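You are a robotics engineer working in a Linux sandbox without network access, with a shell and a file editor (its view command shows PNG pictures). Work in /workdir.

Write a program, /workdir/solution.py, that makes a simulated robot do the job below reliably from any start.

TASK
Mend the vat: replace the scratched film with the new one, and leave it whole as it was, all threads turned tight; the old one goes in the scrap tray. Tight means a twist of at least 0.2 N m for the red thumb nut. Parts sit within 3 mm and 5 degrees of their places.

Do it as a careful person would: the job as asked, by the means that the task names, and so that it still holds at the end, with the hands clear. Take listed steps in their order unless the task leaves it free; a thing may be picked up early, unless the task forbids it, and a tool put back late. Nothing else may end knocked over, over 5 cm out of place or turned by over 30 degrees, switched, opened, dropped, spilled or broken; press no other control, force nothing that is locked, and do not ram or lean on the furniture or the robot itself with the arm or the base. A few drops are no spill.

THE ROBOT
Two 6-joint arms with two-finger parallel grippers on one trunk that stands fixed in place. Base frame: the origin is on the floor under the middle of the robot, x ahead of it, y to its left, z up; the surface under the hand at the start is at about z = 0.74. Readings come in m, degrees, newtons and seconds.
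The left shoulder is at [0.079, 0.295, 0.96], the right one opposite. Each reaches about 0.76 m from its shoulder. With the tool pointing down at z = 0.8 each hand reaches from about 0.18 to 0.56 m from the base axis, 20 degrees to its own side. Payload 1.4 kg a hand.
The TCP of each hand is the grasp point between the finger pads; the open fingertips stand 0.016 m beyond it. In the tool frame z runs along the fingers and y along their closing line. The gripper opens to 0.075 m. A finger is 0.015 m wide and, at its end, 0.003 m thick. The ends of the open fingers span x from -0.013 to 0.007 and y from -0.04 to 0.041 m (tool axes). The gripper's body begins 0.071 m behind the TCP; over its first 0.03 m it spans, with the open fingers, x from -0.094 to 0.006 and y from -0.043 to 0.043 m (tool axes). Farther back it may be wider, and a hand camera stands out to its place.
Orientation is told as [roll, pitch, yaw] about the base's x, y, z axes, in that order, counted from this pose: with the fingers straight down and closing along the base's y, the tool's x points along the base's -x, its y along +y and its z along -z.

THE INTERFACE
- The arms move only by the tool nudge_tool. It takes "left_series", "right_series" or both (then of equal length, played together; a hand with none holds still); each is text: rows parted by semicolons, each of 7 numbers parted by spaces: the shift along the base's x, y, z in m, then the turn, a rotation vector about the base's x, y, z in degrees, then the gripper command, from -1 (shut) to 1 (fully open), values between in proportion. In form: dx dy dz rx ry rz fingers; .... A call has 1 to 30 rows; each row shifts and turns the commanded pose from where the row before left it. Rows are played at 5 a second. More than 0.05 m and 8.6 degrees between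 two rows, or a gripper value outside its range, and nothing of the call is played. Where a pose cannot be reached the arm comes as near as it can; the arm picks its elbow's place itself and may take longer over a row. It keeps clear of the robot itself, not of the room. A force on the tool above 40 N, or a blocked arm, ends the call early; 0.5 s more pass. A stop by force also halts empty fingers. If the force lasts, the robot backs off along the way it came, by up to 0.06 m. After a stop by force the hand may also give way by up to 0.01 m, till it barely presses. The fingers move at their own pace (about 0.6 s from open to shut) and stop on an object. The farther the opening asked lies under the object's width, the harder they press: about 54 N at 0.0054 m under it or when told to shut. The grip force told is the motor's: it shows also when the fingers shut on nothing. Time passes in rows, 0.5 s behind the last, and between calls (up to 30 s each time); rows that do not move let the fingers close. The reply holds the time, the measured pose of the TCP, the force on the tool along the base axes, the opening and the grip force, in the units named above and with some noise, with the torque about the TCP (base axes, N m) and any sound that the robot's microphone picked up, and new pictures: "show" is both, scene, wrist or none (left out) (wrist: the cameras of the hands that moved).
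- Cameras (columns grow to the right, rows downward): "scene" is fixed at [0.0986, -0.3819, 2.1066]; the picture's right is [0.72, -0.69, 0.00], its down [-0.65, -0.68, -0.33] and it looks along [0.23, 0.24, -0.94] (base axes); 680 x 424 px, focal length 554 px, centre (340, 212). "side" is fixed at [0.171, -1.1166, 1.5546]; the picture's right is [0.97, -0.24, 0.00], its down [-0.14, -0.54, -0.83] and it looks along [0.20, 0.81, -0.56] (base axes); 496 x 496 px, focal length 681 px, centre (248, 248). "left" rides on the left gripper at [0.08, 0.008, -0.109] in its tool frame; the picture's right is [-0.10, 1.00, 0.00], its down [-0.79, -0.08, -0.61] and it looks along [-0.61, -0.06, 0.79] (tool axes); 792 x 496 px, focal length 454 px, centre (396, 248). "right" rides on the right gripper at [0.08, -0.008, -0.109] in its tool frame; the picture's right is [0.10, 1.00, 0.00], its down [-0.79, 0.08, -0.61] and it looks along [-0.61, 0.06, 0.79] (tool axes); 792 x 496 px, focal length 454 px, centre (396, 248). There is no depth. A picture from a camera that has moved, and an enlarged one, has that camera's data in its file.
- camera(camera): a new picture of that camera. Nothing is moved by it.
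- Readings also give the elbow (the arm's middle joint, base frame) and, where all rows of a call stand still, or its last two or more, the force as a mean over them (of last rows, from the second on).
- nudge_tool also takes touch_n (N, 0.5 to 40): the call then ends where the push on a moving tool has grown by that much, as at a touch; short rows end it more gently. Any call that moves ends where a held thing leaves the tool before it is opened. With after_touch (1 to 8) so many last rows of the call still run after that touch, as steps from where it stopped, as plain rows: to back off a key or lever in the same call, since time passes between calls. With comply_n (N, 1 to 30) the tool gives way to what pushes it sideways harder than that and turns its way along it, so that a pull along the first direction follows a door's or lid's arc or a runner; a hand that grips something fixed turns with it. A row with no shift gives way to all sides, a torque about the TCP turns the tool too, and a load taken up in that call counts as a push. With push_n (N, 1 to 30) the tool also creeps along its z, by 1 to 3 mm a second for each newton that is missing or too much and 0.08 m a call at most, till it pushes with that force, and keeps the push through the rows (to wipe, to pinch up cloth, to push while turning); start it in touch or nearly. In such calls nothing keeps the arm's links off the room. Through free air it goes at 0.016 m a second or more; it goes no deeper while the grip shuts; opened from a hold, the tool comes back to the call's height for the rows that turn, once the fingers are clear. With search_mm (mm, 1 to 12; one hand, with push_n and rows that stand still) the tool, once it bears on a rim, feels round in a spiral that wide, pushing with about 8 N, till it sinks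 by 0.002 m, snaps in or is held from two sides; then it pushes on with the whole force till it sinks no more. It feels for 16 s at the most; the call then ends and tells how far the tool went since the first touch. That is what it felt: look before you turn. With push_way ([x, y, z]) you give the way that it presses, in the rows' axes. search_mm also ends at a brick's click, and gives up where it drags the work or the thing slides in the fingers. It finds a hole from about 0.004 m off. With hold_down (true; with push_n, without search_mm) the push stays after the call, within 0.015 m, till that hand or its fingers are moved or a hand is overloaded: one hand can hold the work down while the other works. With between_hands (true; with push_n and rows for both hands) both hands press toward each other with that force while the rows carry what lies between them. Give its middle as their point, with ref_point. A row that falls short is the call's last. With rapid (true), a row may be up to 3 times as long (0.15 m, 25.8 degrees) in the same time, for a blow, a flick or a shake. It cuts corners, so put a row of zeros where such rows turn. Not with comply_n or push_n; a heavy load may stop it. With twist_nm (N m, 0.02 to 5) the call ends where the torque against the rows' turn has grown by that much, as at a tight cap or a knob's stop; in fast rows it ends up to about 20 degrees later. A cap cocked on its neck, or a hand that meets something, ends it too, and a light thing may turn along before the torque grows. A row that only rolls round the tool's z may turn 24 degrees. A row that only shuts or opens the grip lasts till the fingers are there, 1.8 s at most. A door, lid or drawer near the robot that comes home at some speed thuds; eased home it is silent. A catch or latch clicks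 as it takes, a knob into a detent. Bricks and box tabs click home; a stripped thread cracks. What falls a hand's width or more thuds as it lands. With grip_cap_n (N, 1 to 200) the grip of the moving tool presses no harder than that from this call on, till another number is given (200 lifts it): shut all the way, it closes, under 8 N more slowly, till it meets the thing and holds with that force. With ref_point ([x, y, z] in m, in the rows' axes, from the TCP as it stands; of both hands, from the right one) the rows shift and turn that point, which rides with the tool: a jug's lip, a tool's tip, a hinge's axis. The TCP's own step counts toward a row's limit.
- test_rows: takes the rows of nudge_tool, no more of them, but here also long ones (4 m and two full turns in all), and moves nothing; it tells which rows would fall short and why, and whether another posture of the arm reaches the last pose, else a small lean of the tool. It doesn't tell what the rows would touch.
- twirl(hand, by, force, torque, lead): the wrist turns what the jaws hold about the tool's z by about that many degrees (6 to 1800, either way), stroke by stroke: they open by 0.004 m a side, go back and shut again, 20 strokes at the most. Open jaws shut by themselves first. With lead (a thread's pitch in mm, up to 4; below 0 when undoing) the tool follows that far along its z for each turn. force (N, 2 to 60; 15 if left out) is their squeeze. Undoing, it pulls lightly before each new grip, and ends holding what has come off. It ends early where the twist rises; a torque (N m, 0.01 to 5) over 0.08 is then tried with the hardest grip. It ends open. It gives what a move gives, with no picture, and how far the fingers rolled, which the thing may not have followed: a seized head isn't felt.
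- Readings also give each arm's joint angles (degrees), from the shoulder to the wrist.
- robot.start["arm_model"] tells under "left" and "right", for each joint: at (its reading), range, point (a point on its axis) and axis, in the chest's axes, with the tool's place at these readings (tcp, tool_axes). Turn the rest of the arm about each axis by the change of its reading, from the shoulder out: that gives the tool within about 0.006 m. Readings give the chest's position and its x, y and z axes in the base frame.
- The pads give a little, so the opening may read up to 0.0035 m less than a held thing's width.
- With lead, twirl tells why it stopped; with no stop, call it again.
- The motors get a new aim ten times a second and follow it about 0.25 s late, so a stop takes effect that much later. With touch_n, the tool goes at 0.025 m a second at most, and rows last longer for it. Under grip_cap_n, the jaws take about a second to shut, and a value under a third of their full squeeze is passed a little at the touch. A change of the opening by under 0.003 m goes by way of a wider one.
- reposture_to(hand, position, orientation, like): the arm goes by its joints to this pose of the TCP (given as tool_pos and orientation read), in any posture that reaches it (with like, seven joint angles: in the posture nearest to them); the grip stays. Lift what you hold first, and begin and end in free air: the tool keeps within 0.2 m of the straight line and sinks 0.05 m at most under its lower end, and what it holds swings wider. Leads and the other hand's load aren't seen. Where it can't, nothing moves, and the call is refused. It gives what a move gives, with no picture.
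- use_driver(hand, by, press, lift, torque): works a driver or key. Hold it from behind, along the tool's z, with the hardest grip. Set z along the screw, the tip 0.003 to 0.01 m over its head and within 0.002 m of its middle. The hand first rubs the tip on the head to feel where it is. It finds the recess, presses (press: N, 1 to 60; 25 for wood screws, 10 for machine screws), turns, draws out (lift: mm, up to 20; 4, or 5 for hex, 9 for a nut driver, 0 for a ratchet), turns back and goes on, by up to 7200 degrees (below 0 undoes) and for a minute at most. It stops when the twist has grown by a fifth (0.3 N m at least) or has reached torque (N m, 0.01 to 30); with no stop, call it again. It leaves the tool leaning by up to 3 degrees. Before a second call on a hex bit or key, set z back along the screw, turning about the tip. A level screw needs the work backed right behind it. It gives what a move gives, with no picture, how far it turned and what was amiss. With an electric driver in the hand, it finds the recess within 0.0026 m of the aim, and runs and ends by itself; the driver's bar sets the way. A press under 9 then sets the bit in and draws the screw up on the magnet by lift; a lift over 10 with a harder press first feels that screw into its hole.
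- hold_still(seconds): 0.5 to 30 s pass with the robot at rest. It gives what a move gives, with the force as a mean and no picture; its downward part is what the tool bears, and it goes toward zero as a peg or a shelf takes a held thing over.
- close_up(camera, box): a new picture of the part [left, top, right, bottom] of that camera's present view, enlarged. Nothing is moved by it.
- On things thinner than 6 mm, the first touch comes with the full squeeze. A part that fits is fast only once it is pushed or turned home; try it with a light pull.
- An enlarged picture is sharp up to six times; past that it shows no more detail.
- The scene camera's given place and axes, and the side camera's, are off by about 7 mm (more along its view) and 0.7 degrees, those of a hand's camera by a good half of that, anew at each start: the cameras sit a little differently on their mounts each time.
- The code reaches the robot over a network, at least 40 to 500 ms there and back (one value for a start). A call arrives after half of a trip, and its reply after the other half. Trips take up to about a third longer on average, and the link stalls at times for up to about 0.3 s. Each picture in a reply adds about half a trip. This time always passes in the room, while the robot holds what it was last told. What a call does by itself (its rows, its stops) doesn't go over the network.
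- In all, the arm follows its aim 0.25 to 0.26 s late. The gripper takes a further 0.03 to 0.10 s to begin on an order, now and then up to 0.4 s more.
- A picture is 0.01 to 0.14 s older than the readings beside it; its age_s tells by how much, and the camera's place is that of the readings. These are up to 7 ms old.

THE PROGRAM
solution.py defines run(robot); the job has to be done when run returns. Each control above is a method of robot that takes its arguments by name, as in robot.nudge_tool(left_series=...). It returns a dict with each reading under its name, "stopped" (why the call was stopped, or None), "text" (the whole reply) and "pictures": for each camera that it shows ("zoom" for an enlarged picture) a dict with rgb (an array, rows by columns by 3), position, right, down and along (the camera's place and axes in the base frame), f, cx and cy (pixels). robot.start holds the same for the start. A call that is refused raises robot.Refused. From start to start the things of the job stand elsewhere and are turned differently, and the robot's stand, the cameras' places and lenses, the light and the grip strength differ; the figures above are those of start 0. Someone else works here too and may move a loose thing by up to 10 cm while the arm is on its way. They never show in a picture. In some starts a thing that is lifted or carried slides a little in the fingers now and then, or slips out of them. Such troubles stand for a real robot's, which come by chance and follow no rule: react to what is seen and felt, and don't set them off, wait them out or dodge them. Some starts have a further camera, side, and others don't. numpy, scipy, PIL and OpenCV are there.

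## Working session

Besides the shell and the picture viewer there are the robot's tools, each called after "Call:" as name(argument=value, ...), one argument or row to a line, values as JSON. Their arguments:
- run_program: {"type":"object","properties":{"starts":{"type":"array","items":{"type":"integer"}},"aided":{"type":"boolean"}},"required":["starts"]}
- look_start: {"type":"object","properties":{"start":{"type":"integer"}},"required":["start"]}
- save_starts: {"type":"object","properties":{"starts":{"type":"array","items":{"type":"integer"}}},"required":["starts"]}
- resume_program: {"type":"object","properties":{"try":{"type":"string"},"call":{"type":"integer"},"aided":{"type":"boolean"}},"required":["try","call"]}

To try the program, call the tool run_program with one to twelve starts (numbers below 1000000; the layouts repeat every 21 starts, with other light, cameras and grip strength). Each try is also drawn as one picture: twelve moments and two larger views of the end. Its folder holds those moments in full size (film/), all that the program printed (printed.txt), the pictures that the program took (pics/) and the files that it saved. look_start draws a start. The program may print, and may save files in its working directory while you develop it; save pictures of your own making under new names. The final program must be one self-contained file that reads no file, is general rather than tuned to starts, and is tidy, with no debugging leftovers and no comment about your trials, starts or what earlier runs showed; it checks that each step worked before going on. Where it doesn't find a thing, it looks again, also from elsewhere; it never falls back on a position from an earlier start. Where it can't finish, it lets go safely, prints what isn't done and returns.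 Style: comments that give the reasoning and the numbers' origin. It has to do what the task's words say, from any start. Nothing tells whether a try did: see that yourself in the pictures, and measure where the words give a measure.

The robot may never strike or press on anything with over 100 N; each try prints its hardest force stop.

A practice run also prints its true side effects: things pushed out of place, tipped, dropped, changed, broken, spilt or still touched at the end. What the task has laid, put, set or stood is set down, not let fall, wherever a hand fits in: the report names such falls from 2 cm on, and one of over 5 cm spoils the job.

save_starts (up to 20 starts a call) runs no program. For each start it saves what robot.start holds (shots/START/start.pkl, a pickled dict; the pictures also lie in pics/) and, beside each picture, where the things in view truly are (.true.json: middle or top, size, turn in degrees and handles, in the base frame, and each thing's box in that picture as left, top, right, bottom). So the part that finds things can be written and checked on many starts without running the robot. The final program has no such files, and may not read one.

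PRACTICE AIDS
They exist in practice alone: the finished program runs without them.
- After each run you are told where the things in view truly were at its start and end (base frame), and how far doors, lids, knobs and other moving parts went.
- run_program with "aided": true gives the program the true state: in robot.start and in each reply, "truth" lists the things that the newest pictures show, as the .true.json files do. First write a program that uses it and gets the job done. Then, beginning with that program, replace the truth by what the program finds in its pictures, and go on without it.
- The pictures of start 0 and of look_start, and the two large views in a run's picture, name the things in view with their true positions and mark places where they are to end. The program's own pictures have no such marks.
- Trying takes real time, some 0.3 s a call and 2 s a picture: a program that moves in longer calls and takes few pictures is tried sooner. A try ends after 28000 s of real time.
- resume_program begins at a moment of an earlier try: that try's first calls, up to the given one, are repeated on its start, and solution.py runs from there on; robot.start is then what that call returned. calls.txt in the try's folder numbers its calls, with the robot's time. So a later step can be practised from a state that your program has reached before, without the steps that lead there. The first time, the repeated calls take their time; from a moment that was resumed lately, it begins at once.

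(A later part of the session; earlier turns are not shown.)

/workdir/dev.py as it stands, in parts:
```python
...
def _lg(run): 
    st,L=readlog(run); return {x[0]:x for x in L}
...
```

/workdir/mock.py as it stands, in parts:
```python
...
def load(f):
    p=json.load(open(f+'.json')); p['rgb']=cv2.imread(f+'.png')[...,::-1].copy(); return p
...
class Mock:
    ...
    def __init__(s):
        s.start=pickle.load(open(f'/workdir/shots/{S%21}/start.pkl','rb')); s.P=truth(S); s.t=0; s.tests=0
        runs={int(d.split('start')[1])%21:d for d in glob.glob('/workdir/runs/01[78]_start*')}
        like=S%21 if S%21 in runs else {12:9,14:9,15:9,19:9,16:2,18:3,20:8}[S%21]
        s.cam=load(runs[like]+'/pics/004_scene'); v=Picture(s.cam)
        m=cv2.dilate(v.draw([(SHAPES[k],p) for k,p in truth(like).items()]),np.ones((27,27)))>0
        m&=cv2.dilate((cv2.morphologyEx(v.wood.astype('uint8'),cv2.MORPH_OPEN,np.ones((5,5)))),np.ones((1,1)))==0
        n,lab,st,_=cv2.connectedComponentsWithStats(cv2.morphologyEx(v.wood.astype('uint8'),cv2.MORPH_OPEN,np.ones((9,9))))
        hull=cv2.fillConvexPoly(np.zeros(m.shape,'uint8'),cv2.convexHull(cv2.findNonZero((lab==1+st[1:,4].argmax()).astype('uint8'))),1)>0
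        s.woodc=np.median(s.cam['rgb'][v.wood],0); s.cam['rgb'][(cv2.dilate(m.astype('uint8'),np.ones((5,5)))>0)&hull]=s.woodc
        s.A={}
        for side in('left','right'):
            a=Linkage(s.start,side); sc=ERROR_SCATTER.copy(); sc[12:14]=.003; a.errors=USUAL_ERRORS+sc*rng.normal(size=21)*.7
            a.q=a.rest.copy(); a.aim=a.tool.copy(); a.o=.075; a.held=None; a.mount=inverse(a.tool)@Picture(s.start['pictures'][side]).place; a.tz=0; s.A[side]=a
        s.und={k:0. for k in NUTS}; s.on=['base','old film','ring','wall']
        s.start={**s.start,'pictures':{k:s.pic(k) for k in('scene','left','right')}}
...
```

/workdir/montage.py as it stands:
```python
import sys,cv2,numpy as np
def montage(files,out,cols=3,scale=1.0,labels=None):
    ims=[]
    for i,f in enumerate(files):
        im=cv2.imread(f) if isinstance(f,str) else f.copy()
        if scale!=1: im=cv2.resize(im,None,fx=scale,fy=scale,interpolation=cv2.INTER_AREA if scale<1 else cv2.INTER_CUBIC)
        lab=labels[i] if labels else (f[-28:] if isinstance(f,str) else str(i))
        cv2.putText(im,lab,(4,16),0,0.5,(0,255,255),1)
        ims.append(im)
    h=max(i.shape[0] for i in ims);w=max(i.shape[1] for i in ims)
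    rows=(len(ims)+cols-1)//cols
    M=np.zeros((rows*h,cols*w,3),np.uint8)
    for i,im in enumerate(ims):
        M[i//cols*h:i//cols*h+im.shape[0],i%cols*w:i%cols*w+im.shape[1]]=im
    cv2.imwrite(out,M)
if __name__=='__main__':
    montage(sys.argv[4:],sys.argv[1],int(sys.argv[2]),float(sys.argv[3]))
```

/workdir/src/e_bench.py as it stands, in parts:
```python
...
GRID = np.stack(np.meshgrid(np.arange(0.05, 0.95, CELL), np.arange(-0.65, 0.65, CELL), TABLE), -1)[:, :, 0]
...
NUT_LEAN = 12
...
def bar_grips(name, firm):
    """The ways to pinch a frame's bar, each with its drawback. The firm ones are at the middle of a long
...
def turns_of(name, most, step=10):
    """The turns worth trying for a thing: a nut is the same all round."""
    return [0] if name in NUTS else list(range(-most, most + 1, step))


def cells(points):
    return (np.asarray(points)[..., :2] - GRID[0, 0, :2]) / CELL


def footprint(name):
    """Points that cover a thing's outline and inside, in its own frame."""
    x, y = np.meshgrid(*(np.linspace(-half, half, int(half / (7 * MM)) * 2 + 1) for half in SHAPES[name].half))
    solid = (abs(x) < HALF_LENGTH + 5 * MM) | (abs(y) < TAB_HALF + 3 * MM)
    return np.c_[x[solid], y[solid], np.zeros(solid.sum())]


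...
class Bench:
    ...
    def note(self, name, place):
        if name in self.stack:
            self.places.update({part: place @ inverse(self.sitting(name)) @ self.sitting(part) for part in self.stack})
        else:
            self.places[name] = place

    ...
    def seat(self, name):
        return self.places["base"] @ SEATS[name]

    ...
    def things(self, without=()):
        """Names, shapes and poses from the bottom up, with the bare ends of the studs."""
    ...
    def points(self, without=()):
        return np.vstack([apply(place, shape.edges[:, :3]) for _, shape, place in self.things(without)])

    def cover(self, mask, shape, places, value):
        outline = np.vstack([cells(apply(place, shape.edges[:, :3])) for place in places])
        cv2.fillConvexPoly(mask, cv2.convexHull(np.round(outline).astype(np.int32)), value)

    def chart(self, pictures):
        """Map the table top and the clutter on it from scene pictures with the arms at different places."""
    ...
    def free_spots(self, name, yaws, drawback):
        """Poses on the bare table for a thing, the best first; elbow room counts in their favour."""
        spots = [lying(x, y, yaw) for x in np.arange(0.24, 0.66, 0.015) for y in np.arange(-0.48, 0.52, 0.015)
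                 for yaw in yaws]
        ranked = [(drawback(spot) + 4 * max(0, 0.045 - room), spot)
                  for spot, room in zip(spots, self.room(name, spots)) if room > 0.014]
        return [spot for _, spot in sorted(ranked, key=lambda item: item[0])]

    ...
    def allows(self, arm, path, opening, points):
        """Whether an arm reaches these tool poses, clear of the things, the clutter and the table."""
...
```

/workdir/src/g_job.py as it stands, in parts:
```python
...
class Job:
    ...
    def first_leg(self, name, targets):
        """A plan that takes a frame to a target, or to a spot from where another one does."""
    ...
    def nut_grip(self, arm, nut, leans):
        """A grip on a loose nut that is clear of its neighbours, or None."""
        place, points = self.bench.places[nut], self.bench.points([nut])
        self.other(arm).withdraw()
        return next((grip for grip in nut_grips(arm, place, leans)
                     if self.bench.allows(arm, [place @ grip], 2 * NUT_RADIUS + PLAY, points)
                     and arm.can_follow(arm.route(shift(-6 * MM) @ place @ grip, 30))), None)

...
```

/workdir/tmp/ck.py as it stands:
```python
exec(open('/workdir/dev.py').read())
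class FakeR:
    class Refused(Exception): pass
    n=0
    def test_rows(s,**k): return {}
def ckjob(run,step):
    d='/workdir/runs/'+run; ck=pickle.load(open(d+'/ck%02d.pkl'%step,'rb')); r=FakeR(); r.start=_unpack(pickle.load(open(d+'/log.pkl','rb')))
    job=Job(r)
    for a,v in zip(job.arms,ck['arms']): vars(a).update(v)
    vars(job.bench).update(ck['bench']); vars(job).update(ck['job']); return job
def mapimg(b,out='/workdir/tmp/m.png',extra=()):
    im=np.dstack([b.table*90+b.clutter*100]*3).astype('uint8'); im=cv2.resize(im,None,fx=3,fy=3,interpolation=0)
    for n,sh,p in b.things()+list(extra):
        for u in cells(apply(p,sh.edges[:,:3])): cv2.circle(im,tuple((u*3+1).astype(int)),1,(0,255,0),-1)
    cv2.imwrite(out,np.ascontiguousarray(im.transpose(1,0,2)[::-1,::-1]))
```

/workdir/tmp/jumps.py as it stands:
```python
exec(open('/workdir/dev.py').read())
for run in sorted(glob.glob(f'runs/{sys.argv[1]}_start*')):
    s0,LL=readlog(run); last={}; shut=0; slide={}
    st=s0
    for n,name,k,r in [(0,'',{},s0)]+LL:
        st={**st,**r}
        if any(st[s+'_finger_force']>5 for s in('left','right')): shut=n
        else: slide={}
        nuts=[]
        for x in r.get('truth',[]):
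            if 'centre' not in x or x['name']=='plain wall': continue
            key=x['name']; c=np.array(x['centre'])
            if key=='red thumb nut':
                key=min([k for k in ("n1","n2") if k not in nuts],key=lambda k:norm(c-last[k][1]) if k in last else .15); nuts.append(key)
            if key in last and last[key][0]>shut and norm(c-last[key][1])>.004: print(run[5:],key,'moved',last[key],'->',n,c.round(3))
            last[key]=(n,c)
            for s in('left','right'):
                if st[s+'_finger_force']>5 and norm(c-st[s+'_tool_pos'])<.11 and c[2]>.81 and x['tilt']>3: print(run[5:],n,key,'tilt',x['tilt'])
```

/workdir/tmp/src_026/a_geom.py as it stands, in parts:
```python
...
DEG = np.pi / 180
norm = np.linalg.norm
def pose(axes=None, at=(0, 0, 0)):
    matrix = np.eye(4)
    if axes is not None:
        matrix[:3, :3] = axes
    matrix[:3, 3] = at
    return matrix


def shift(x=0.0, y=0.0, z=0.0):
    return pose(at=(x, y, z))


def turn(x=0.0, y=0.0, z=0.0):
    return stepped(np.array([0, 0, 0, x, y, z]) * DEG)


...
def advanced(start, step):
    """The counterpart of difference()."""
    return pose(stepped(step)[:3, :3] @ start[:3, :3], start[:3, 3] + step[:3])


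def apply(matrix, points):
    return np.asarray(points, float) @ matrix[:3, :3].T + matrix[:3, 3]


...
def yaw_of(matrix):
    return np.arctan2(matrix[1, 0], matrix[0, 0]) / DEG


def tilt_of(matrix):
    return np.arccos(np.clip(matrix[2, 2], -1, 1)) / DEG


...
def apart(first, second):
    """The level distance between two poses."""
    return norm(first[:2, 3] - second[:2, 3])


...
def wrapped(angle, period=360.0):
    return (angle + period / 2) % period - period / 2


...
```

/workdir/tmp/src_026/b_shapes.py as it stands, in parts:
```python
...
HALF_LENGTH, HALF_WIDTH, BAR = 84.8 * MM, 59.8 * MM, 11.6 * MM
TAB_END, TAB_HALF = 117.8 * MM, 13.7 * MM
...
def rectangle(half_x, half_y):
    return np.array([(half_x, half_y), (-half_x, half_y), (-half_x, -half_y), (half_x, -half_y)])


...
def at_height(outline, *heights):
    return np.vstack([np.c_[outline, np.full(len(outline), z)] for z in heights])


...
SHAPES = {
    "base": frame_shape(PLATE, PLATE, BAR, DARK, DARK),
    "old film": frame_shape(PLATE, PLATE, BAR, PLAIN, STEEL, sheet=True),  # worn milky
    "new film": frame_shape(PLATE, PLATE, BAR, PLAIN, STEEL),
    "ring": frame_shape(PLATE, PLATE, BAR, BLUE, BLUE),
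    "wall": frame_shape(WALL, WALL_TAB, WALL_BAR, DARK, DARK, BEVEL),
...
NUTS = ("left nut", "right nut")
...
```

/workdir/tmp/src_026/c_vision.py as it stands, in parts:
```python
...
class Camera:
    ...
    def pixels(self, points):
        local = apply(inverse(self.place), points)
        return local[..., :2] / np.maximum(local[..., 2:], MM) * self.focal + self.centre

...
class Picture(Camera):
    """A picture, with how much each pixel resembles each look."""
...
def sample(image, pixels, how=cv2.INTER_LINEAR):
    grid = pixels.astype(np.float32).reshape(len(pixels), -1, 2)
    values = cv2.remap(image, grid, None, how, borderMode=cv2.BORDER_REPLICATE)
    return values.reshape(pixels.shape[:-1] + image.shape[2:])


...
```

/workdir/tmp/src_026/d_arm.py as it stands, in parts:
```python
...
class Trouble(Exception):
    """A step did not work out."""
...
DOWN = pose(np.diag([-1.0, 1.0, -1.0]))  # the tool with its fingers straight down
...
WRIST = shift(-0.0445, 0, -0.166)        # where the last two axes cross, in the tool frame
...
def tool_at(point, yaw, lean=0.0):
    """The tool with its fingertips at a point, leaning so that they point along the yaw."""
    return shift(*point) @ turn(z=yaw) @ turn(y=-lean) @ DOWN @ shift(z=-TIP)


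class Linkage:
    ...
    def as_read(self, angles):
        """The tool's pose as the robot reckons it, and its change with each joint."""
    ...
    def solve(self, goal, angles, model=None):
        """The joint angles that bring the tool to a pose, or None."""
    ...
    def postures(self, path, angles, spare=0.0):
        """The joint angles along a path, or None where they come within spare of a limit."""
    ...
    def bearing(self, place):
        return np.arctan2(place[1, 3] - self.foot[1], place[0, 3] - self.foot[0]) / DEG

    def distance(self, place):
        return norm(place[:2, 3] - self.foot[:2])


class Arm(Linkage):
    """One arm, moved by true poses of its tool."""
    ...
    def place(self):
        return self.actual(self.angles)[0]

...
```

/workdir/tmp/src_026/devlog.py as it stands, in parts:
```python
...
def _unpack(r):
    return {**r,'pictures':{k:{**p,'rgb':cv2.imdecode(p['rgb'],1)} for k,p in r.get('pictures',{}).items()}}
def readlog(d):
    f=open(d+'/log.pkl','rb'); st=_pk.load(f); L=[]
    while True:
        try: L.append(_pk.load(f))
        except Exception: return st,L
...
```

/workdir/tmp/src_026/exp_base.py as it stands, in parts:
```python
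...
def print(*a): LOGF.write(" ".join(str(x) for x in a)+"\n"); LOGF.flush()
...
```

View /workdir/tmp/m.png

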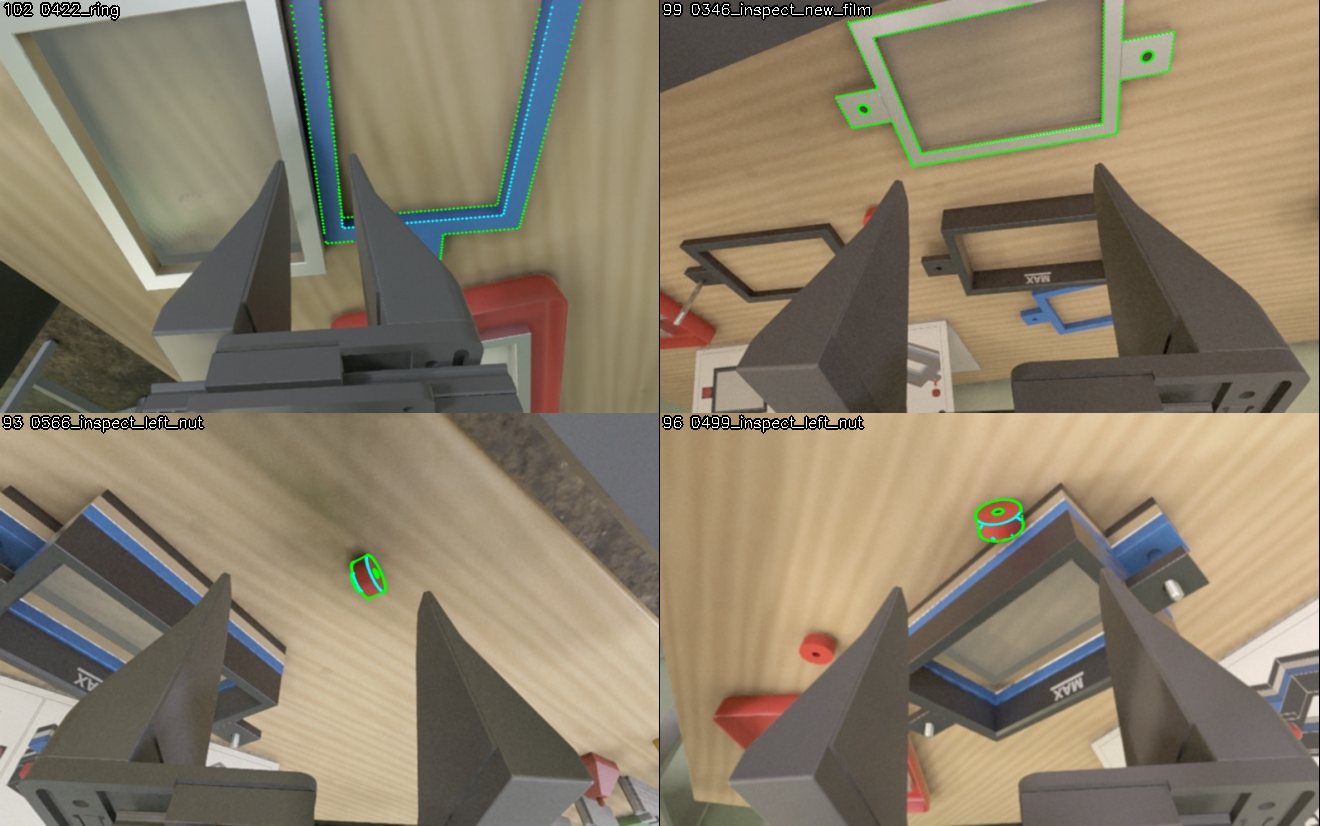

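```bash
cd /workdir/runs; for s in 90 94 97 103; do echo "### $s"; grep -v -E "^dz|confirm|test_rows|open miss|undone" 027_start$s/out.txt | grep -B5 -A4 TROUBLE | cut -c1-160 | head -26; done; cd ..; sed -i "s/glob.glob('runs\/019_start\*')+glob.glob('runs\/02\[0-6\]_start\*')/glob.glob('runs\/'+sys.argv[1]+'_start*')/" tmp/t4.py; cp tmp/t4.py tmp/jumps.py; python3 tmp/jumps.py 027 | head -12
```

```text
### 90
== STEP 11 put on the sealing ring call 375 t 747.4 real 2000
loose 0.34 0.81 [ 6.63 3.45 -5.38 -0.56 0.81 -0.08]
see 384 ring 0.81 280 [ 0.25 -0.12 -5.42 -0.56 0.82 0.09]
settle 3 [-0.63 -0.13 -0.17 0.07 0.14 -0.07] trim [ 0. 0. -0.25 0.29 0. 0. ]
390 771.8 r took ring miss [-0.5 -0. -0.2 0.1 0.1 -0.1] F [0.4, 1.1, -1.2] tz 0.01 o 0.0
TROUBLE put on the sealing ring the fingers missed the ring
loose 0.41 0.85 [ 6.41 2.73 -4.97 -0.85 0.91 -0. ]
see 405 ring 0.85 304 [ -2.65 -22.08 -5. -0.86 0.92 -0.01]
loose 0.3 0.79 [ 6.41 3.27 -5.01 -0.6 0.91 0.03]
see 408 ring 0.79 276 [-0.71 -0.9 -5.06 -0.6 0.92 0. ]
settle 3 [ 0.46 0.06 -0.34 -0.04 -0.08 -0.22] trim [ 0. 0. 0. -0.03 0. 0.03]
414 802.0 r took ring miss [ 0.9 -0.2 0.1 0. -0.2 -0.2] F [0.5, 0.4, 1.1] tz -0.01 o 0.0109
!! 415 nudge_tool ['stopped:stopped in row 4 (right hand): the held thing left the tool; the commanded pose is now the measured one', 'stopped in row 4 (right h
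TROUBLE put on the sealing ring stopped in row 4 (right hand): the held thing left the tool; the commanded pose is now the measured one
rough 427 ring [(np.float64(0.87), np.int64(358), array([ 508., -501., 735.]), 1)]
inspect 437 ring 0.86 335.5 [ 509.49 -500.56 735.13] -156 2
see 449 ring 0.8 285 [ 1.6 2.34 -0.43 0.46 0.11 -0.29]
settle 5 [ 0.33 0.19 -0.05 -0.1 0.03 0.17] trim [0. 0. 0. 0.18 0. 0. ]
### 94
== STEP 10 put on the new film call 334 t 620.3 real 1886
see 342 new film 0.69 309 [-0.71 -2.52 0.06 -0.01 -0.01 -0.3 ]
settle 2 [-0.12 -0.65 0.29 -0.16 -0.05 -0.18] trim [0.01 0. 0. 0. 0. 0. ]
347 641.6 l took new film miss [ 0.3 -0.2 0.2 -0.1 -0.1 -0.1] F [0.5, -1.4, 0.4] tz -0.03 o 0.0114
!! 348 nudge_tool ['stopped:stopped in row 22 (left hand): the held thing left the tool; the commanded pose is now the measured one', 'stopped in row 22 (left h
TROUBLE put on the new film stopped in row 22 (left hand): the held thing left the tool; the commanded pose is now the measured one
rough 360 new film [(np.float64(0.83), np.int64(429), array([306., 238., 741.]), 1)]
inspect 370 new film 0.83 390.5 [306.14 238.29 740.84] -43 0
loose 0.09 0.09 [ 0.43 -0.34 -0.41 0.03 0.03 -0.11]
see 382 new film 0.09 255 [-22.02 2.66 -0. 0. -0. -2.52]
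TROUBLE put on the new film the new film is not where it should be
rough 392 new film [(np.float64(0.65), np.int64(534), array([228., 236., 744.]), 1)]
inspect 402 new film 0.61 428.0 [229.29 235.89 744.05] -46 1
see 418 new film 0.45 311 [-3.75 0.58 -0.02 -0.01 0.01 0.01]
settle 1 [ 0.15 -0.59 -0.01 0.1 0.11 -0.29] trim [0.11 0. 0. 0. 0.02 0. ]
### 97
360 640.2 l moved new film miss [ 1.5 0.1 -0.9 -0. -0.1 0.1] F [1.8, 0.4, -1.4] tz 0.01 o 0.0112
361 644.4 l moved new film miss [ 2. 1. -0.1 -0.2 0.1 0.1] F [-1.4, 0.6, -2.6] tz 0.01 o 0.0112
load 363 new film 0.66 0.68 206 [-0.87 -0.09 -0.15 -0.17 0.3 0.35]
loose 0.32 0.31 [ 0.23 0.1 0.31 0.07 -0. -0.04]
see 363 base 0.32 198 [ 8.59 -2.45 0. 0. -0. 0.07]
TROUBLE put on the new film the base is not where it should be
365 649.3 l moved new film miss [ 3. 0.8 1.6 -0.4 -0.3 0.1] F [-1.0, 0.2, -1.4] tz -0.03 o 0.0112
366 653.5 l moved new film miss [ 0.9 1. -0.2 -0. 0.3 -0.1] F [0.8, 0.0, -1.3] tz -0.01 o 0.0112
367 657.7 l moved new film miss [-0.2 1.5 2.1 0. 0.4 -0.1] F [0.0, -0.5, -1.7] tz -0.01 o 0.0112
see 372 new film 0.79 326 [ 0.14 1.92 0.15 -0.01 0.02 -0.06]
--
== STEP 13 start the left nut call 495 t 852.9 real 2276
see 501 left nut 0.77 191 [-0.21 -0.55 -0.05 0. 0. -0.01]
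settle 1 [-0.12 0.46 -1.14 0.09 0.22 0.13] trim [-0.12 0. 0. 0. 0. -0.09]
505 864.6 l took left nut miss [-0.7 -0.5 -1.2 0.2 0.2 0.1] F [0.2, 0.5, 0.5] tz -0.03 o 0.0252
506 868.2 l moved left nut miss [ 0.8 -2. -0.2 -0.1 -0.1 0. ] F [0.5, -0.1, 0.7] tz -0.01 o 0.0252
TROUBLE start the left nut the left arm cannot reach [0.33 0.11 0.84]
508 870.2 l moved left nut miss [ 0.6 -1. -0.6 -0.1 -0.1 0. ] F [0.1, -0.3, -0.1] tz 0.01 o 0.0252
509 872.4 l moved left nut miss [-1.1 -1. -1.4 0.1 0.2 -0. ] F [0.1, -0.2, -0.1] tz -0.01 o 0.0252
510 874.2 l moved left nut miss [-1.4 -0.4 1.5 0.1 0.3 0.1] F [-1.3, 0.5, 0.8] tz -0.01 o 0.0252
see 515 left nut 0.74 190 [-1.69 -0.58 -0.05 0. -0. -0.01]
--
== STEP 14 start the right nut call 549 t 935.8 real 2454
see 559 right nut 0.76 191 [-1.06 -2. -0.05 -0. 0. 0.02]
settle 0 [-0.3 -0.44 -0.07 0.01 0.28 -0.16] trim [0. 0. 0. 0. 0. 0.]
562 955.7 r took right nut miss [-0.6 0.3 0.1 0. 0.3 -0.1] F [-1.1, -0.6, -0.2] tz 0.02 o 0.0256
### 103
see 397 base 0.78 438 [-0.68 0.69 0.16 -0.01 -0.02 0.08]
part 397 ring 0.82 294 [-0.37 -0.05 0.23 0.05 -0.02 -0.02]
== STEP 12 put on the wall call 397 t 756.8 real 2136
loose 0.09 0.09 [ 0.32 -0.32 -0.36 0.01 0.12 0.13]
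see 405 wall 0.09 220 [ 23.36 -12.9 0. 0. 0. 0.03]
TROUBLE put on the wall the wall is not where it should be
rough 414 wall [(np.float64(0.76), np.int64(350), array([240., 91., 740.]), 1)]
inspect 424 wall 0.81 365.5 [239.63 91.3 740.41] -99 0
see 436 wall 0.57 267 [-1.85 -2.46 0.07 -0. 0.04 -0.36]
settle 3 [ 0. -0.62 0.77 -0.27 -0.11 0.09] trim [ 0.03 -0.04 0. -0.16 0. 0. ]
027_start102 99
027_start103 99 vat wall@288/s8:63mm
027_start104 99
027_start85 99
027_start86 99
027_start90 99
027_start93 13
027_start94 99 tched film@326/s9:309mm
027_start96 99 new film@348/s10:17mm
027_start97 99
027_start98 99 vat wall@330/s10:57mm
027_start99 99 new film@325/s10:17mm
```

```bash
cd /workdir; sed -n 67,78p mock.py | cut -c1-260; grep -h "test_rows" runs/027_start99/out.txt | awk '$2>354' | cut -c1-330 | head -5;  grep -h "test_rows" runs/027_start99/out.txt | awk '$2>354' | wc -l; grep -h -o -E "\(row [0-9]+: [^;)]*" runs/02[1-7]*/out.txt | sed -E 's/row [0-9]+//' | sort | uniq -c
```

```text
    def blocked(s,a,T):
        pts=np.vstack([box_corners((-.094,-.045,-.16),(.01,.045,-.06)),box_corners((.05,-.025,-.14),(.1,.025,-.095)),[(0,0,0)]]); p=apply(T,pts)
        if ((p[:,0]<.125)&(abs(p[:,1])<.42)&(p[:,2]<.93)).any(): return 'body'
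        for b in s.A.values():
            if b is not a and norm(p[:,None]-apply(b.as_read(b.q)[0],pts),axis=2).min()<.035: return 'other arm'
    def test_rows(s,**k):
        s.tests+=1
        (key,txt),=k.items(); side=key[:-7]; a=s.A[side]; T=a.aim; assert txt.count(';')<30
        for row in txt.split(';'):
            v=np.array(row.split(),float); T=advanced(T,np.r_[v[:3],v[3:6]*DEG])
            if s.blocked(a,T): return {side+' hand would fall short':s.blocked(a,T)}
        return {}
!! 355 test_rows ["left hand would fall short:row 4, 5, 6, 7, 8, 9, 10, 11, 12, 13 (row 4: the arm would meet the robot's body; short by 0.027 m and 12.0 degrees; another posture of the arm reaches the last pose)"]
!! 357 test_rows ["left hand would fall short:row 3, 4, 5, 6, 7, 8, 9, 10, 11, 12 (row 3: the arm would meet the robot's body; short by 0.03 m and 11.0 degrees; another posture of the arm reaches the last pose)"]
!! 358 test_rows ["left hand would fall short:row 3, 4, 5, 6, 7, 8, 9, 10, 11, 12 (row 3: the arm would meet the robot's body; short by 0.032 m and 13.0 degrees; another posture of the arm reaches the last pose)"]
!! 360 test_rows ["left hand would fall short:row 4, 5, 6, 7, 8, 9, 10, 11, 12, 13 (row 4: the arm would meet the robot's body; short by 0.027 m and 12.0 degrees; another posture of the arm reaches the last pose)"]
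!! 362 test_rows ["left hand would fall short:row 3, 4, 5, 6, 7, 8, 9, 10, 11, 12 (row 3: the arm would meet the robot's body; short by 0.03 m and 11.0 degrees; another posture of the arm reaches the last pose)"]
42
    530 (: the arm would meet the robot's body
```

```bash
cd /workdir; cat > tmp/t6.py <<'E'
exec(open('/workdir/tmp/ck.py').read())
log=lambda *a:None
job=ckjob('027_start99',99); b=job.bench; name='new film'; P=b.places[name]
mapimg(b)
pts=b.points([name])
for arm in job.arms[:1]:
  print(arm.limits/DEG)
  for d,g in bar_grips(name,False):
    T=P@g; S=b.seat(name)@g; S2=b.seat(name)@turn(z=180)@g
    print(round(d,1),(g[:2,3]*1000).round(),round(yaw_of(g@DOWN)),'roll',round(wrapped(yaw_of(T@DOWN)-arm.bearing(T@WRIST))),'dist %.2f'%arm.distance(T@WRIST),b.allows(arm,[T],.0256,pts),'| seat',round(wrapped(yaw_of(S@DOWN)-arm.bearing(S@WRIST))),b.allows(arm,[S],.0256,pts),b.allows(arm,[S2],.0256,pts))
sp=b.free_spots(name, yaw_of(P)+np.array(turns_of(name,60,20)),lambda s:apart(s,P)+apart(s,b.seat(name)))
print(len(sp),[(tuple((s[:2,3]*1000).round().astype(int).tolist()),round(yaw_of(s))) for s in sp[:450:25]])
E
python3 tmp/t6.py | head -40
```

```text
[[-145.  -85.   18.  -85.    5. -115.]
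 [ 170.  115.  172.   85.  175.  115.]]
0.0 [ 0. 54.] 0 roll -105 dist 0.27 True | seat -65 True True
0.8 [-4. 54.] 0 roll -115 dist 0.28 False | seat -70 True False
1.5 [-7. 54.] 0 roll -123 dist 0.31 False | seat -76 True False
4.2 [ 79. -36.] 90 roll -15 dist 0.14 False | seat 37 True False
4.8 [ 79. -39.] 90 roll -20 dist 0.10 False | seat 40 True False
0.0 [ 0. 54.] 180 roll 58 dist 0.30 False | seat 105 True True
0.8 [ 4. 54.] 180 roll 67 dist 0.28 True | seat 111 False True
1.5 [ 7. 54.] 180 roll 76 dist 0.26 True | seat 116 False True
4.2 [79. 36.] -90 roll 173 dist 0.27 False | seat -152 False True
4.8 [79. 39.] -90 roll 173 dist 0.31 False | seat -154 False True
0.0 [  0. -54.] 0 roll -115 dist 0.16 False | seat -58 True True
0.8 [ -4. -54.] 0 roll -129 dist 0.19 False | seat -65 True False
1.5 [ -7. -54.] 0 roll -138 dist 0.22 False | seat -72 True False
4.2 [-79. -36.] 90 roll -55 dist 0.24 False | seat 15 True False
4.8 [-79. -39.] 90 roll -63 dist 0.22 False | seat 16 True False
0.0 [  0. -54.] 180 roll 43 dist 0.22 False | seat 110 True True
0.8 [  4. -54.] 180 roll 53 dist 0.18 False | seat 117 False True
1.5 [  7. -54.] 180 roll 67 dist 0.16 False | seat 123 False True
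4.2 [-79.  36.] -90 roll 144 dist 0.33 False | seat -169 False True
4.8 [-79.  39.] -90 roll 148 dist 0.36 False | seat -170 False True
96 [((285, 300), -98), ((645, -360), -38), ((615, -375), -98), ((615, -405), -138)]
```

View /workdir/tmp/m.png

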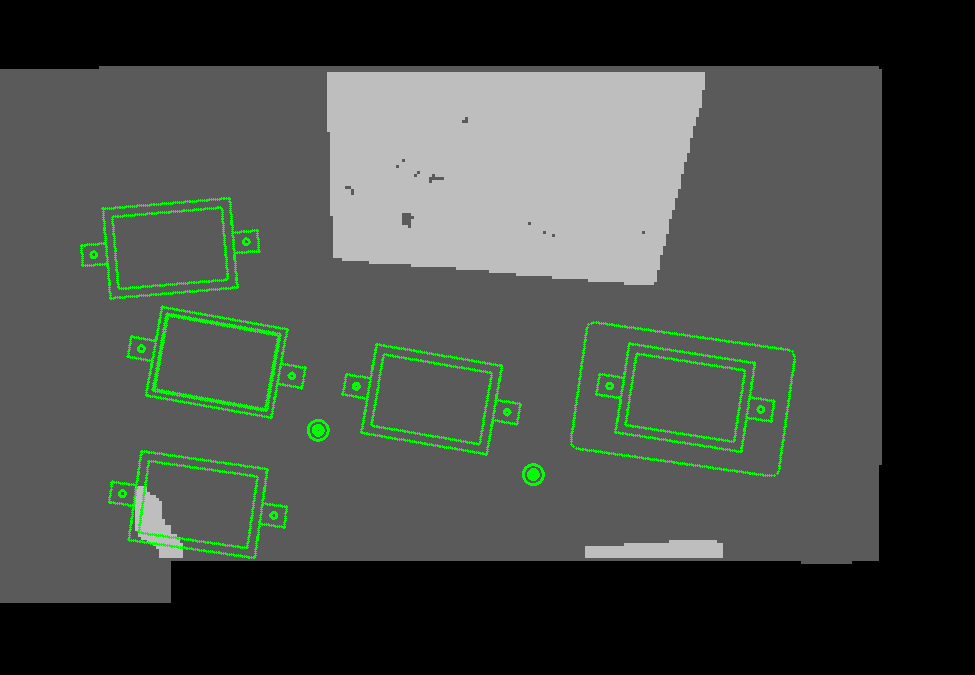

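```bash
cd /workdir; cat > tmp/t7.py <<'E'
exec(open('/workdir/tmp/ck.py').read())
log=lambda *a:None
run='027_start99'; job=ckjob(run,99); b=job.bench; L=_lg('runs/'+run)
p2=Picture(_unpack([x[3] for x in L.values() if x[1]=='camera' and x[2]['camera']=='scene'][0])['pictures']['scene'])
ims=[]
for p in (job.eyes.first,p2):
    im=p.colour[...,::-1].astype('uint8').copy()
    for c in cv2.findContours(b.clutter,0,1)[0]:
        cv2.polylines(im,[p.pixels(GRID[c[:,0,1],c[:,0,0]]).astype(np.int32)],True,(0,255,0))
    ims.append(im)
print(p2.place[:3,3])
maps=[]
for r in sorted(glob.glob('runs/02[27]_start*'))[:24]:
    try: bb=ckjob(r[5:],9).bench
    except Exception: continue
    mapimg(bb,'tmp/x.png'); maps.append(cv2.resize(cv2.imread('tmp/x.png'),(226,156),interpolation=cv2.INTER_AREA)); cv2.putText(maps[-1],r[14:],(2,14),0,.5,(255,255,255))
while len(maps)%6: maps.append(maps[0]*0)
top=np.hstack(ims); m=np.vstack([np.hstack(maps[i:i+6]) for i in range(0,len(maps),6)])
top=cv2.resize(top,(m.shape[1],int(top.shape[0]*m.shape[1]/top.shape[1])))
cv2.imwrite('tmp/m.png',np.vstack([top,m]))
E
python3 tmp/t7.py | head
```

```text
[-0.09  0.09  2.11]
```

View /workdir/tmp/m.png

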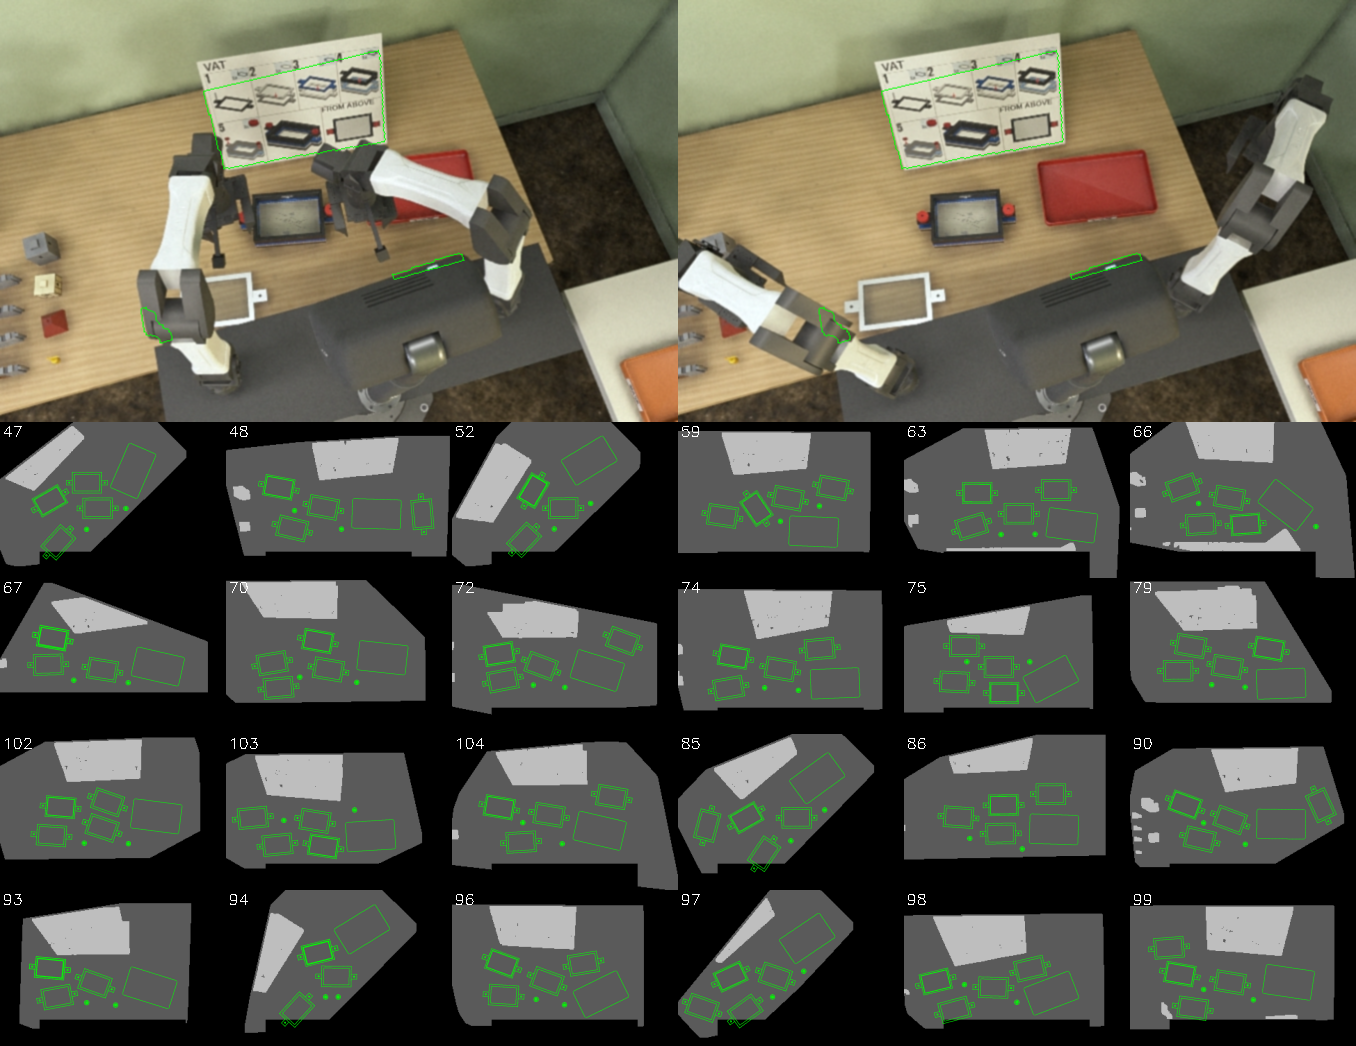

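```bash
cd /workdir; cat > tmp/body.py <<'E'
exec(open('/workdir/dev.py').read())
import re
D=[]
for run in sorted(glob.glob('runs/02[1-7]_start*')):
    if not os.path.exists(run+'/log.pkl'): continue
    st,L=readlog(run); last=st
    for n,nm,k,r in L:
        if nm=='test_rows':
            (key,txt),=k.items(); side=key[:-7]
            T=pose(Rotation.from_euler('xyz',last[side+'_orientation'],degrees=True).as_matrix(),last[side+'_tool_pos'])@DOWN
            m=r.get(side+' hand would fall short'); bad=[int(x) for x in re.findall(r'\d+',m.split('(')[0])] if m else []
            for i,row in enumerate(txt.split(';'),1):
                v=np.array(row.split(),float); T=advanced(T,np.r_[v[:3],v[3:6]*DEG]); D.append((T,side=='left',i in bad))
                if i in bad: break
        elif 'left_tool_pos' in r: last=r
T=np.array([d[0] for d in D]); y=np.array([d[2] for d in D]); lf=np.array([d[1] for d in D]); np.savez('tmp/body.npz',T=T,y=y,lf=lf)
print(len(y),y.sum(),(y&lf).sum())
u={}
for t,l in zip(T[y],lf[y]): u[tuple((t[:3,3]*25).round())+(round(yaw_of(t@DOWN)/30),)]=(t,l)
for t,l in list(u.values())[:40]: print('LR'[1-l],(t[:3,3]*1000).round(),round(yaw_of(t@DOWN)),round(tilt_of(t@DOWN)),(apply(t,(.1,0,-.12))*1000).round())
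E
python3 tmp/body.py | head -45
```

```text
41652 519 490
L [218. 350. 855.] 9 2 [123. 334. 977.]
L [152. 445. 856.] -35 2 [ 74. 502. 978.]
R [ 255. -137.  757.] 24 11 [ 145. -189.  856.]
L [203. 481. 757.] -60 2 [157. 568. 877.]
L [197. 437. 853.] -53 15 [125. 541. 944.]
L [188. 465. 846.] -60 2 [141. 553. 967.]
L [198. 216. 854.] -57 1 [142. 301. 973.]
L [203. 451. 758.] -60 2 [156. 538. 878.]
L [187. 383. 852.] 124 3 [249. 300. 969.]
R [ 212. -369.  914.] -21 10 [ 102. -325. 1016.]
R [ 165. -404.  914.] -41 10 [  76. -325. 1016.]
L [167. 467. 856.] -44 4 [103. 538. 980.]
L [212. 112. 772.] -94 4 [218. 204. 898.]
L [234. 109. 771.] -109 4 [266. 196. 897.]
R [227. -36. 759.] 54 12 [ 151. -133.  856.]
R [227. -59. 759.] 110 10 [ 267. -171.  861.]
R [241. -60. 759.] -12 14 [118. -32. 851.]
R [227. -66. 759.] 50 12 [ 145. -158.  856.]
R [226. -60. 759.] -10 14 [102. -37. 851.]
L [163. 472. 856.] -10 2 [ 66. 485. 978.]
L [ 290. -190.  765.] -3 38 [ 137. -189.  798.]
L [227.  80. 770.] -90 2 [226. 184. 887.]
L [170. 370. 852.] 111 3 [213. 279. 971.]
R [ 157. -388.  913.] -46 9 [  75. -306. 1017.]
L [253. 185. 757.] -37 9 [156. 251. 860.]
L [193. 375. 852.] 119 4 [251. 287. 968.]
L [194. 103. 858.] -104 4 [214. 192. 984.]
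L [270. 218. 760.] -16 23 [139. 262. 831.]
R [190. 201. 862.] 137 32 [294.  95. 910.]
L [263. 275. 758.] -45 29 [162. 380. 815.]
L [121. 437. 856.] -25 3 [ 36. 480. 979.]
```

```bash
cd /workdir; cat > tmp/body2.py <<'E'
import numpy as np
from scipy.optimize import differential_evolution
d=np.load('tmp/body.npz'); T,y=d['T'],d['y']
k=T[:,0,3]<.33; T,y=T[k],y[k]
_,i=np.unique(np.c_[(T[:,:3,3]*100).round(),(T[:,:3,0]*8).round(),y],axis=0,return_index=True); T,y=T[i],y[i]; print(len(y),y.sum())
def gap(T,v):
    g=[]
    for p,r in (((v[0],0,v[1]),v[2]),((-.045,0,-.1),v[3]),((0,0,0),v[9])):
        q=T[:,:3,:3]@np.array(p)+T[:,:3,3]; a=abs(q[:,1])
        g.append(np.linalg.norm(np.maximum(np.c_[q[:,0]-v[4],a-.4,q[:,2]-v[5]],0),axis=1)-r)
        g.append(np.linalg.norm(np.maximum(np.c_[q[:,0]-v[6],a-v[10],q[:,2]-v[7]],0),axis=1)-r)
        g.append(np.hypot(q[:,0]-.06,a-.3)-v[8]-r)
    return np.min(g,0)
def f(v):
    g=gap(T,v); return (3*y/(1+np.exp(np.clip(-g/.003,-30,30)))+~y/(1+np.exp(np.clip(g/.003,-30,30)))).sum()
r=differential_evolution(f,[(.05,.2),(-.25,-.05),(.005,.06),(.01,.08),(.05,.2),(.75,.9),(.05,.2),(.8,1.1),(.02,.1),(.005,.04),(.05,.3)],maxiter=50,seed=1,popsize=10,polish=False)
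p=gap(T,r.x)<0; print(r.x.round(3).tolist(),'miss',(y&~p).sum(),'false',(p&~y).sum())
E
time python3 tmp/body2.py
```

```text
3997 80
[0.065, -0.16, 0.02, 0.08, 0.164, 0.9, 0.1, 0.852, 0.055, 0.01, 0.263] miss 15 false 42
real	0m6.940s
user	0m7.007s
sys	0m0.068s
```

```bash
cd /workdir; cat > tmp/mc.py <<'E'
exec(open('/workdir/tmp/ck.py').read())
log=lambda *a:None
V=[0.065,-0.16,0.02,0.08,0.164,0.9,0.1,0.852,0.055,0.01,0.263]
def hit(T,v=V):
    for p,r in (((v[0],0,v[1]),v[2]),((-.045,0,-.1),v[3]),((0,0,0),v[9])):
        q=apply(T,p); a=abs(q[1])
        if min(norm(np.maximum([q[0]-v[4],a-.4,q[2]-v[5]],0)),np.hypot(q[0]-.06,a-.3)-v[8])<r: return True
def can_follow(self,path):
    P=self.postures(path,self.wanted)
    return P is not None and not any(hit(self.as_read(q)[0]) for q in P)
Arm.can_follow=can_follow
Arm.withdraw=lambda s:None
def prep(run,step):
    job=ckjob(run,step); j0=ckjob(run,1)
    p2=Picture(_unpack([x[3] for x in _lg('runs/'+run).values() if x[1]=='camera' and x[2]['camera']=='scene'][0])['pictures']['scene'])
    j0.bench.chart([job.eyes.first,p2])
    for k in ('table','clutter','obstacles'): setattr(job.bench,k,getattr(j0.bench,k))
    for a in job.arms: a.wanted=a.angles=a.solve(tool_at((0.26,0.5*a.outward,0.955),45*a.outward),a.rest)
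    return job
def legs(job,name):
    b=job.bench; targets=job.targets(name) if hasattr(job,'targets') else [b.seat(name)]; o=''
    for _ in range(3):
        arm,grip,t=job.first_leg(name,targets); o+='%s%d '%(arm.side[0],tilt_of(grip@DOWN))+('' if abs(grip[0,3])<.02 else 'soft ')
        if any(t is w for w in targets): return o+('flip' if t is not targets[0] else '')
        b.note(name,t)
    raise Trouble('legs')
def solid(b,name):
    m=b.clutter.copy()
    for o,sh,p in b.things([name]):
        if o in SHAPES and o not in NUTS and o!='tray':
            for r in (rectangle(HALF_LENGTH,HALF_WIDTH),rectangle(TAB_END,TAB_HALF)): cv2.fillConvexPoly(m,np.round(cells(apply(p,at_height(r,0)))).astype(np.int32),1)
        else: b.cover(m,sh,[p],1)
    return m
def moved_pose(b,name,rng):
    m=solid(b,name); hull=cv2.fillConvexPoly(b.table*0,cv2.convexHull(cv2.findNonZero(b.table)),1); hull=cv2.dilate(hull,np.ones((15,15)))
    for _ in range(200):
        a=rng.uniform(0,6.3); d=rng.uniform(.04,.1); p=shift(d*np.cos(a),d*np.sin(a))@b.places[name]@turn(z=rng.normal(0,8))
        c=cells(apply(p,footprint(name)))
        if not sample(m,c).any() and sample(hull,c).mean()>.9 and p[0,3]>.21 and min(x.distance(p) for x in b.arms)<.62: return p
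if __name__=='__main__':
  tot=collections=__import__('collections').Counter(); fails=[]
  runs=[r[5:] for r in sorted(glob.glob('runs/02[27]_start*')) if os.path.exists(r+'/ck10.pkl')][int(sys.argv[1])::2]
  for run in runs:
    rng=np.random.default_rng(int(run[9:])+int(os.environ.get('SEED',0)))
    for step,name in ((10,'new film'),(11,'ring'),(12,'wall'),(13,'left nut'),(14,'right nut')):
        if not os.path.exists('runs/%s/ck%d.pkl'%(run,step)) or name.split()[-1] not in os.environ.get('ONLY',name): continue
        job=prep(run,step); b=job.bench; P0=dict(b.places)
        for i in range(int(sys.argv[2])):
            b.places=dict(P0); p=moved_pose(b,name,rng)
            if p is None: continue
            b.note(name,p)
            try:
                if name in NUTS:
                    u=job.arms[name!='left nut']
                    o='direct' if job.nut_grip(u,name,[NUT_LEAN]) is not None else 'indirect' if any(job.nut_grip(a,name,[NUT_LEAN,25,37,0]) is not None for a in job.arms) else 1/0
                else: o=legs(job,name); o='%d legs'%sum(x[0] in 'lr' for x in o.split())+' soft'*('soft' in o)+' flip'*('flip' in o)
            except (Trouble,ZeroDivisionError): o='FAIL'; fails.append((run,step,name,p))
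            tot[name,o]+=1
  pickle.dump((tot,fails),open('tmp/mc%s.pkl'%sys.argv[1],'wb'))
E
cat > tmp/mc.sh <<'E'
cd /workdir; export OMP_NUM_THREADS=1 OPENBLAS_NUM_THREADS=1; python3 tmp/${2:-mc}.py 0 $1 2>&1 | tail -5 & python3 tmp/${2:-mc}.py 1 $1 2>&1 | tail -5; wait
python3 - <<'F'
import pickle,numpy as np
a,b=[pickle.load(open('tmp/mc%d.pkl'%i,'rb')) for i in (0,1)]
t=a[0]+b[0]
for n in sorted({k[0] for k in t}): print(n,{k[1]:v for k,v in sorted(t.items()) if k[0]==n})
for i,(r,s,n,p) in list(enumerate(a[1]+b[1]))[:24]: print(i,r[9:],n,(p[:3,3]*1000).round(),round(np.degrees(np.arctan2(p[1,0],p[0,0]))),round(np.degrees(np.arccos(min(1,p[2,2])))))
F
E
time bash tmp/mc.sh 8
```

```text
left nut {'FAIL': 2, 'direct': 136, 'indirect': 22}
new film {'1 legs': 167, '2 legs': 7, '2 legs soft': 1, 'FAIL': 1}
right nut {'FAIL': 1, 'direct': 117, 'indirect': 26}
ring {'1 legs': 112, '2 legs': 15, '2 legs soft': 9}
wall {'1 legs': 150, '2 legs': 5, '2 legs soft': 5}
0 72 right nut [220.  -9. 740.] 50 0
1 98 left nut [501. 293. 740.] 51 0
2 67 left nut [408. 171. 740.] -12 0
3 99 new film [294. 248. 740.] -102 0
real	1m6.914s
user	2m6.624s
sys	0m1.701s
```

```bash
cd /workdir; diff -rq src tmp/src_026; grep -n "edges\[" src/[a-z]_*.py | cut -c1-170; cd runs; grep -h -E "^inspect" 02[0-7]*/out.txt | grep -v nut | awk '{print $3,$4,$(NF-2),$NF}' | tr '\n' ';' | cut -c1-1500
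```

```text
Files src/devexp.py and tmp/src_026/devexp.py differ
Files src/devrun.py and tmp/src_026/devrun.py differ
Files src/e_bench.py and tmp/src_026/e_bench.py differ
Files src/f_eyes.py and tmp/src_026/f_eyes.py differ
Files src/g_job.py and tmp/src_026/g_job.py differ
Only in src: header.txt
src/b_shapes.py:64:        return self.edges[:, :2].max(0)
src/c_vision.py:113:        points = apply(place, edges[:, :3])
src/c_vision.py:115:        along = picture.pixels(apply(place, edges[:, :3] + 0.1 * MM * edges[:, 3:])) - pixels
src/e_bench.py:38:    return apply(place, SHAPES[name].edges[:, :3])[:, 2].min()
src/e_bench.py:176:        return np.vstack([apply(place, shape.edges[:, :3]) for _, shape, place in self.things(without)])
src/e_bench.py:179:        outline = np.vstack([cells(apply(place, shape.edges[:, :3])) for place in places])
old film 743.55] 0;base 0.77 ] 1;base 0.49 744.67] 3;base 0.5 744.52] 3;base 0.5 744.66] 3;base 0.5 744.33] 3;new film 740.37] 0;base 0.52 744.34] 3;base 0.52 744.67] 3;base 0.52 744.59] 3;base 0.53 744.49] 3;base 0.8 734.85] 5;base 0.45 744.51] 3;base 0.46 744.74] 3;base 0.48 744.32] 3;base 0.52 745.26] 3;base 0.5 743.19] 3;base 0.5 ] 3;base 0.52 742.97] 3;base 0.67 ] 0;base 0.67 ] 0;base 0.79 737.74] 2;base 0.8 736.71] 2;base 0.83 ] 1;base 0.83 739.81] 0;base 0.84 739.95] 0;base 0.82 739.74] 0;wall 0.79 770.09] 0;base 0.77 740.12] 0;wall 0.75 ] 12;base 0.49 744.35] 3;base 0.49 ] 3;base 0.48 744.75] 3;base 0.48 ] 3;base 0.53 744.77] 3;old film 745.68] 1;base 0.7 740.29] 0;base 0.5 741.01] 1;base 0.51 741.13] 1;base 0.49 741.16] 1;base 0.5 741.14] 1;base 0.5 741.07] 1;base 0.51 741.21] 1;base 0.51 741.18] 1;base 0.52 741.33] 1;base 0.5 741.24] 1;base 0.49 740.92] 1;new film 742.36] 1;base 0.75 ] 1;base 0.66 740.77] 1;wall 0.75 741.34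] 0;ring 0.81 768.01] 0;wall 0.81 741.27] 0;ring 0.85 754.06] 10;base 0.78 740.11] 0;wall 0.78 770.09] 0;new film 741.47] 0;ring 0.82 740.27] 0;wall 0.81 740.41] 0;new film 740.79] 0;ring 0.86 735.13] 2;new film 781.66] 19;wall 0.74 740.57] 0;wall 0.71 757.81] 11;new film 740.84] 0;new film 744.05] 1;new film 741.21] 1;base 0.78 740.28] 0;wall 0.8 ] 0;new film 740.89] 1;
```

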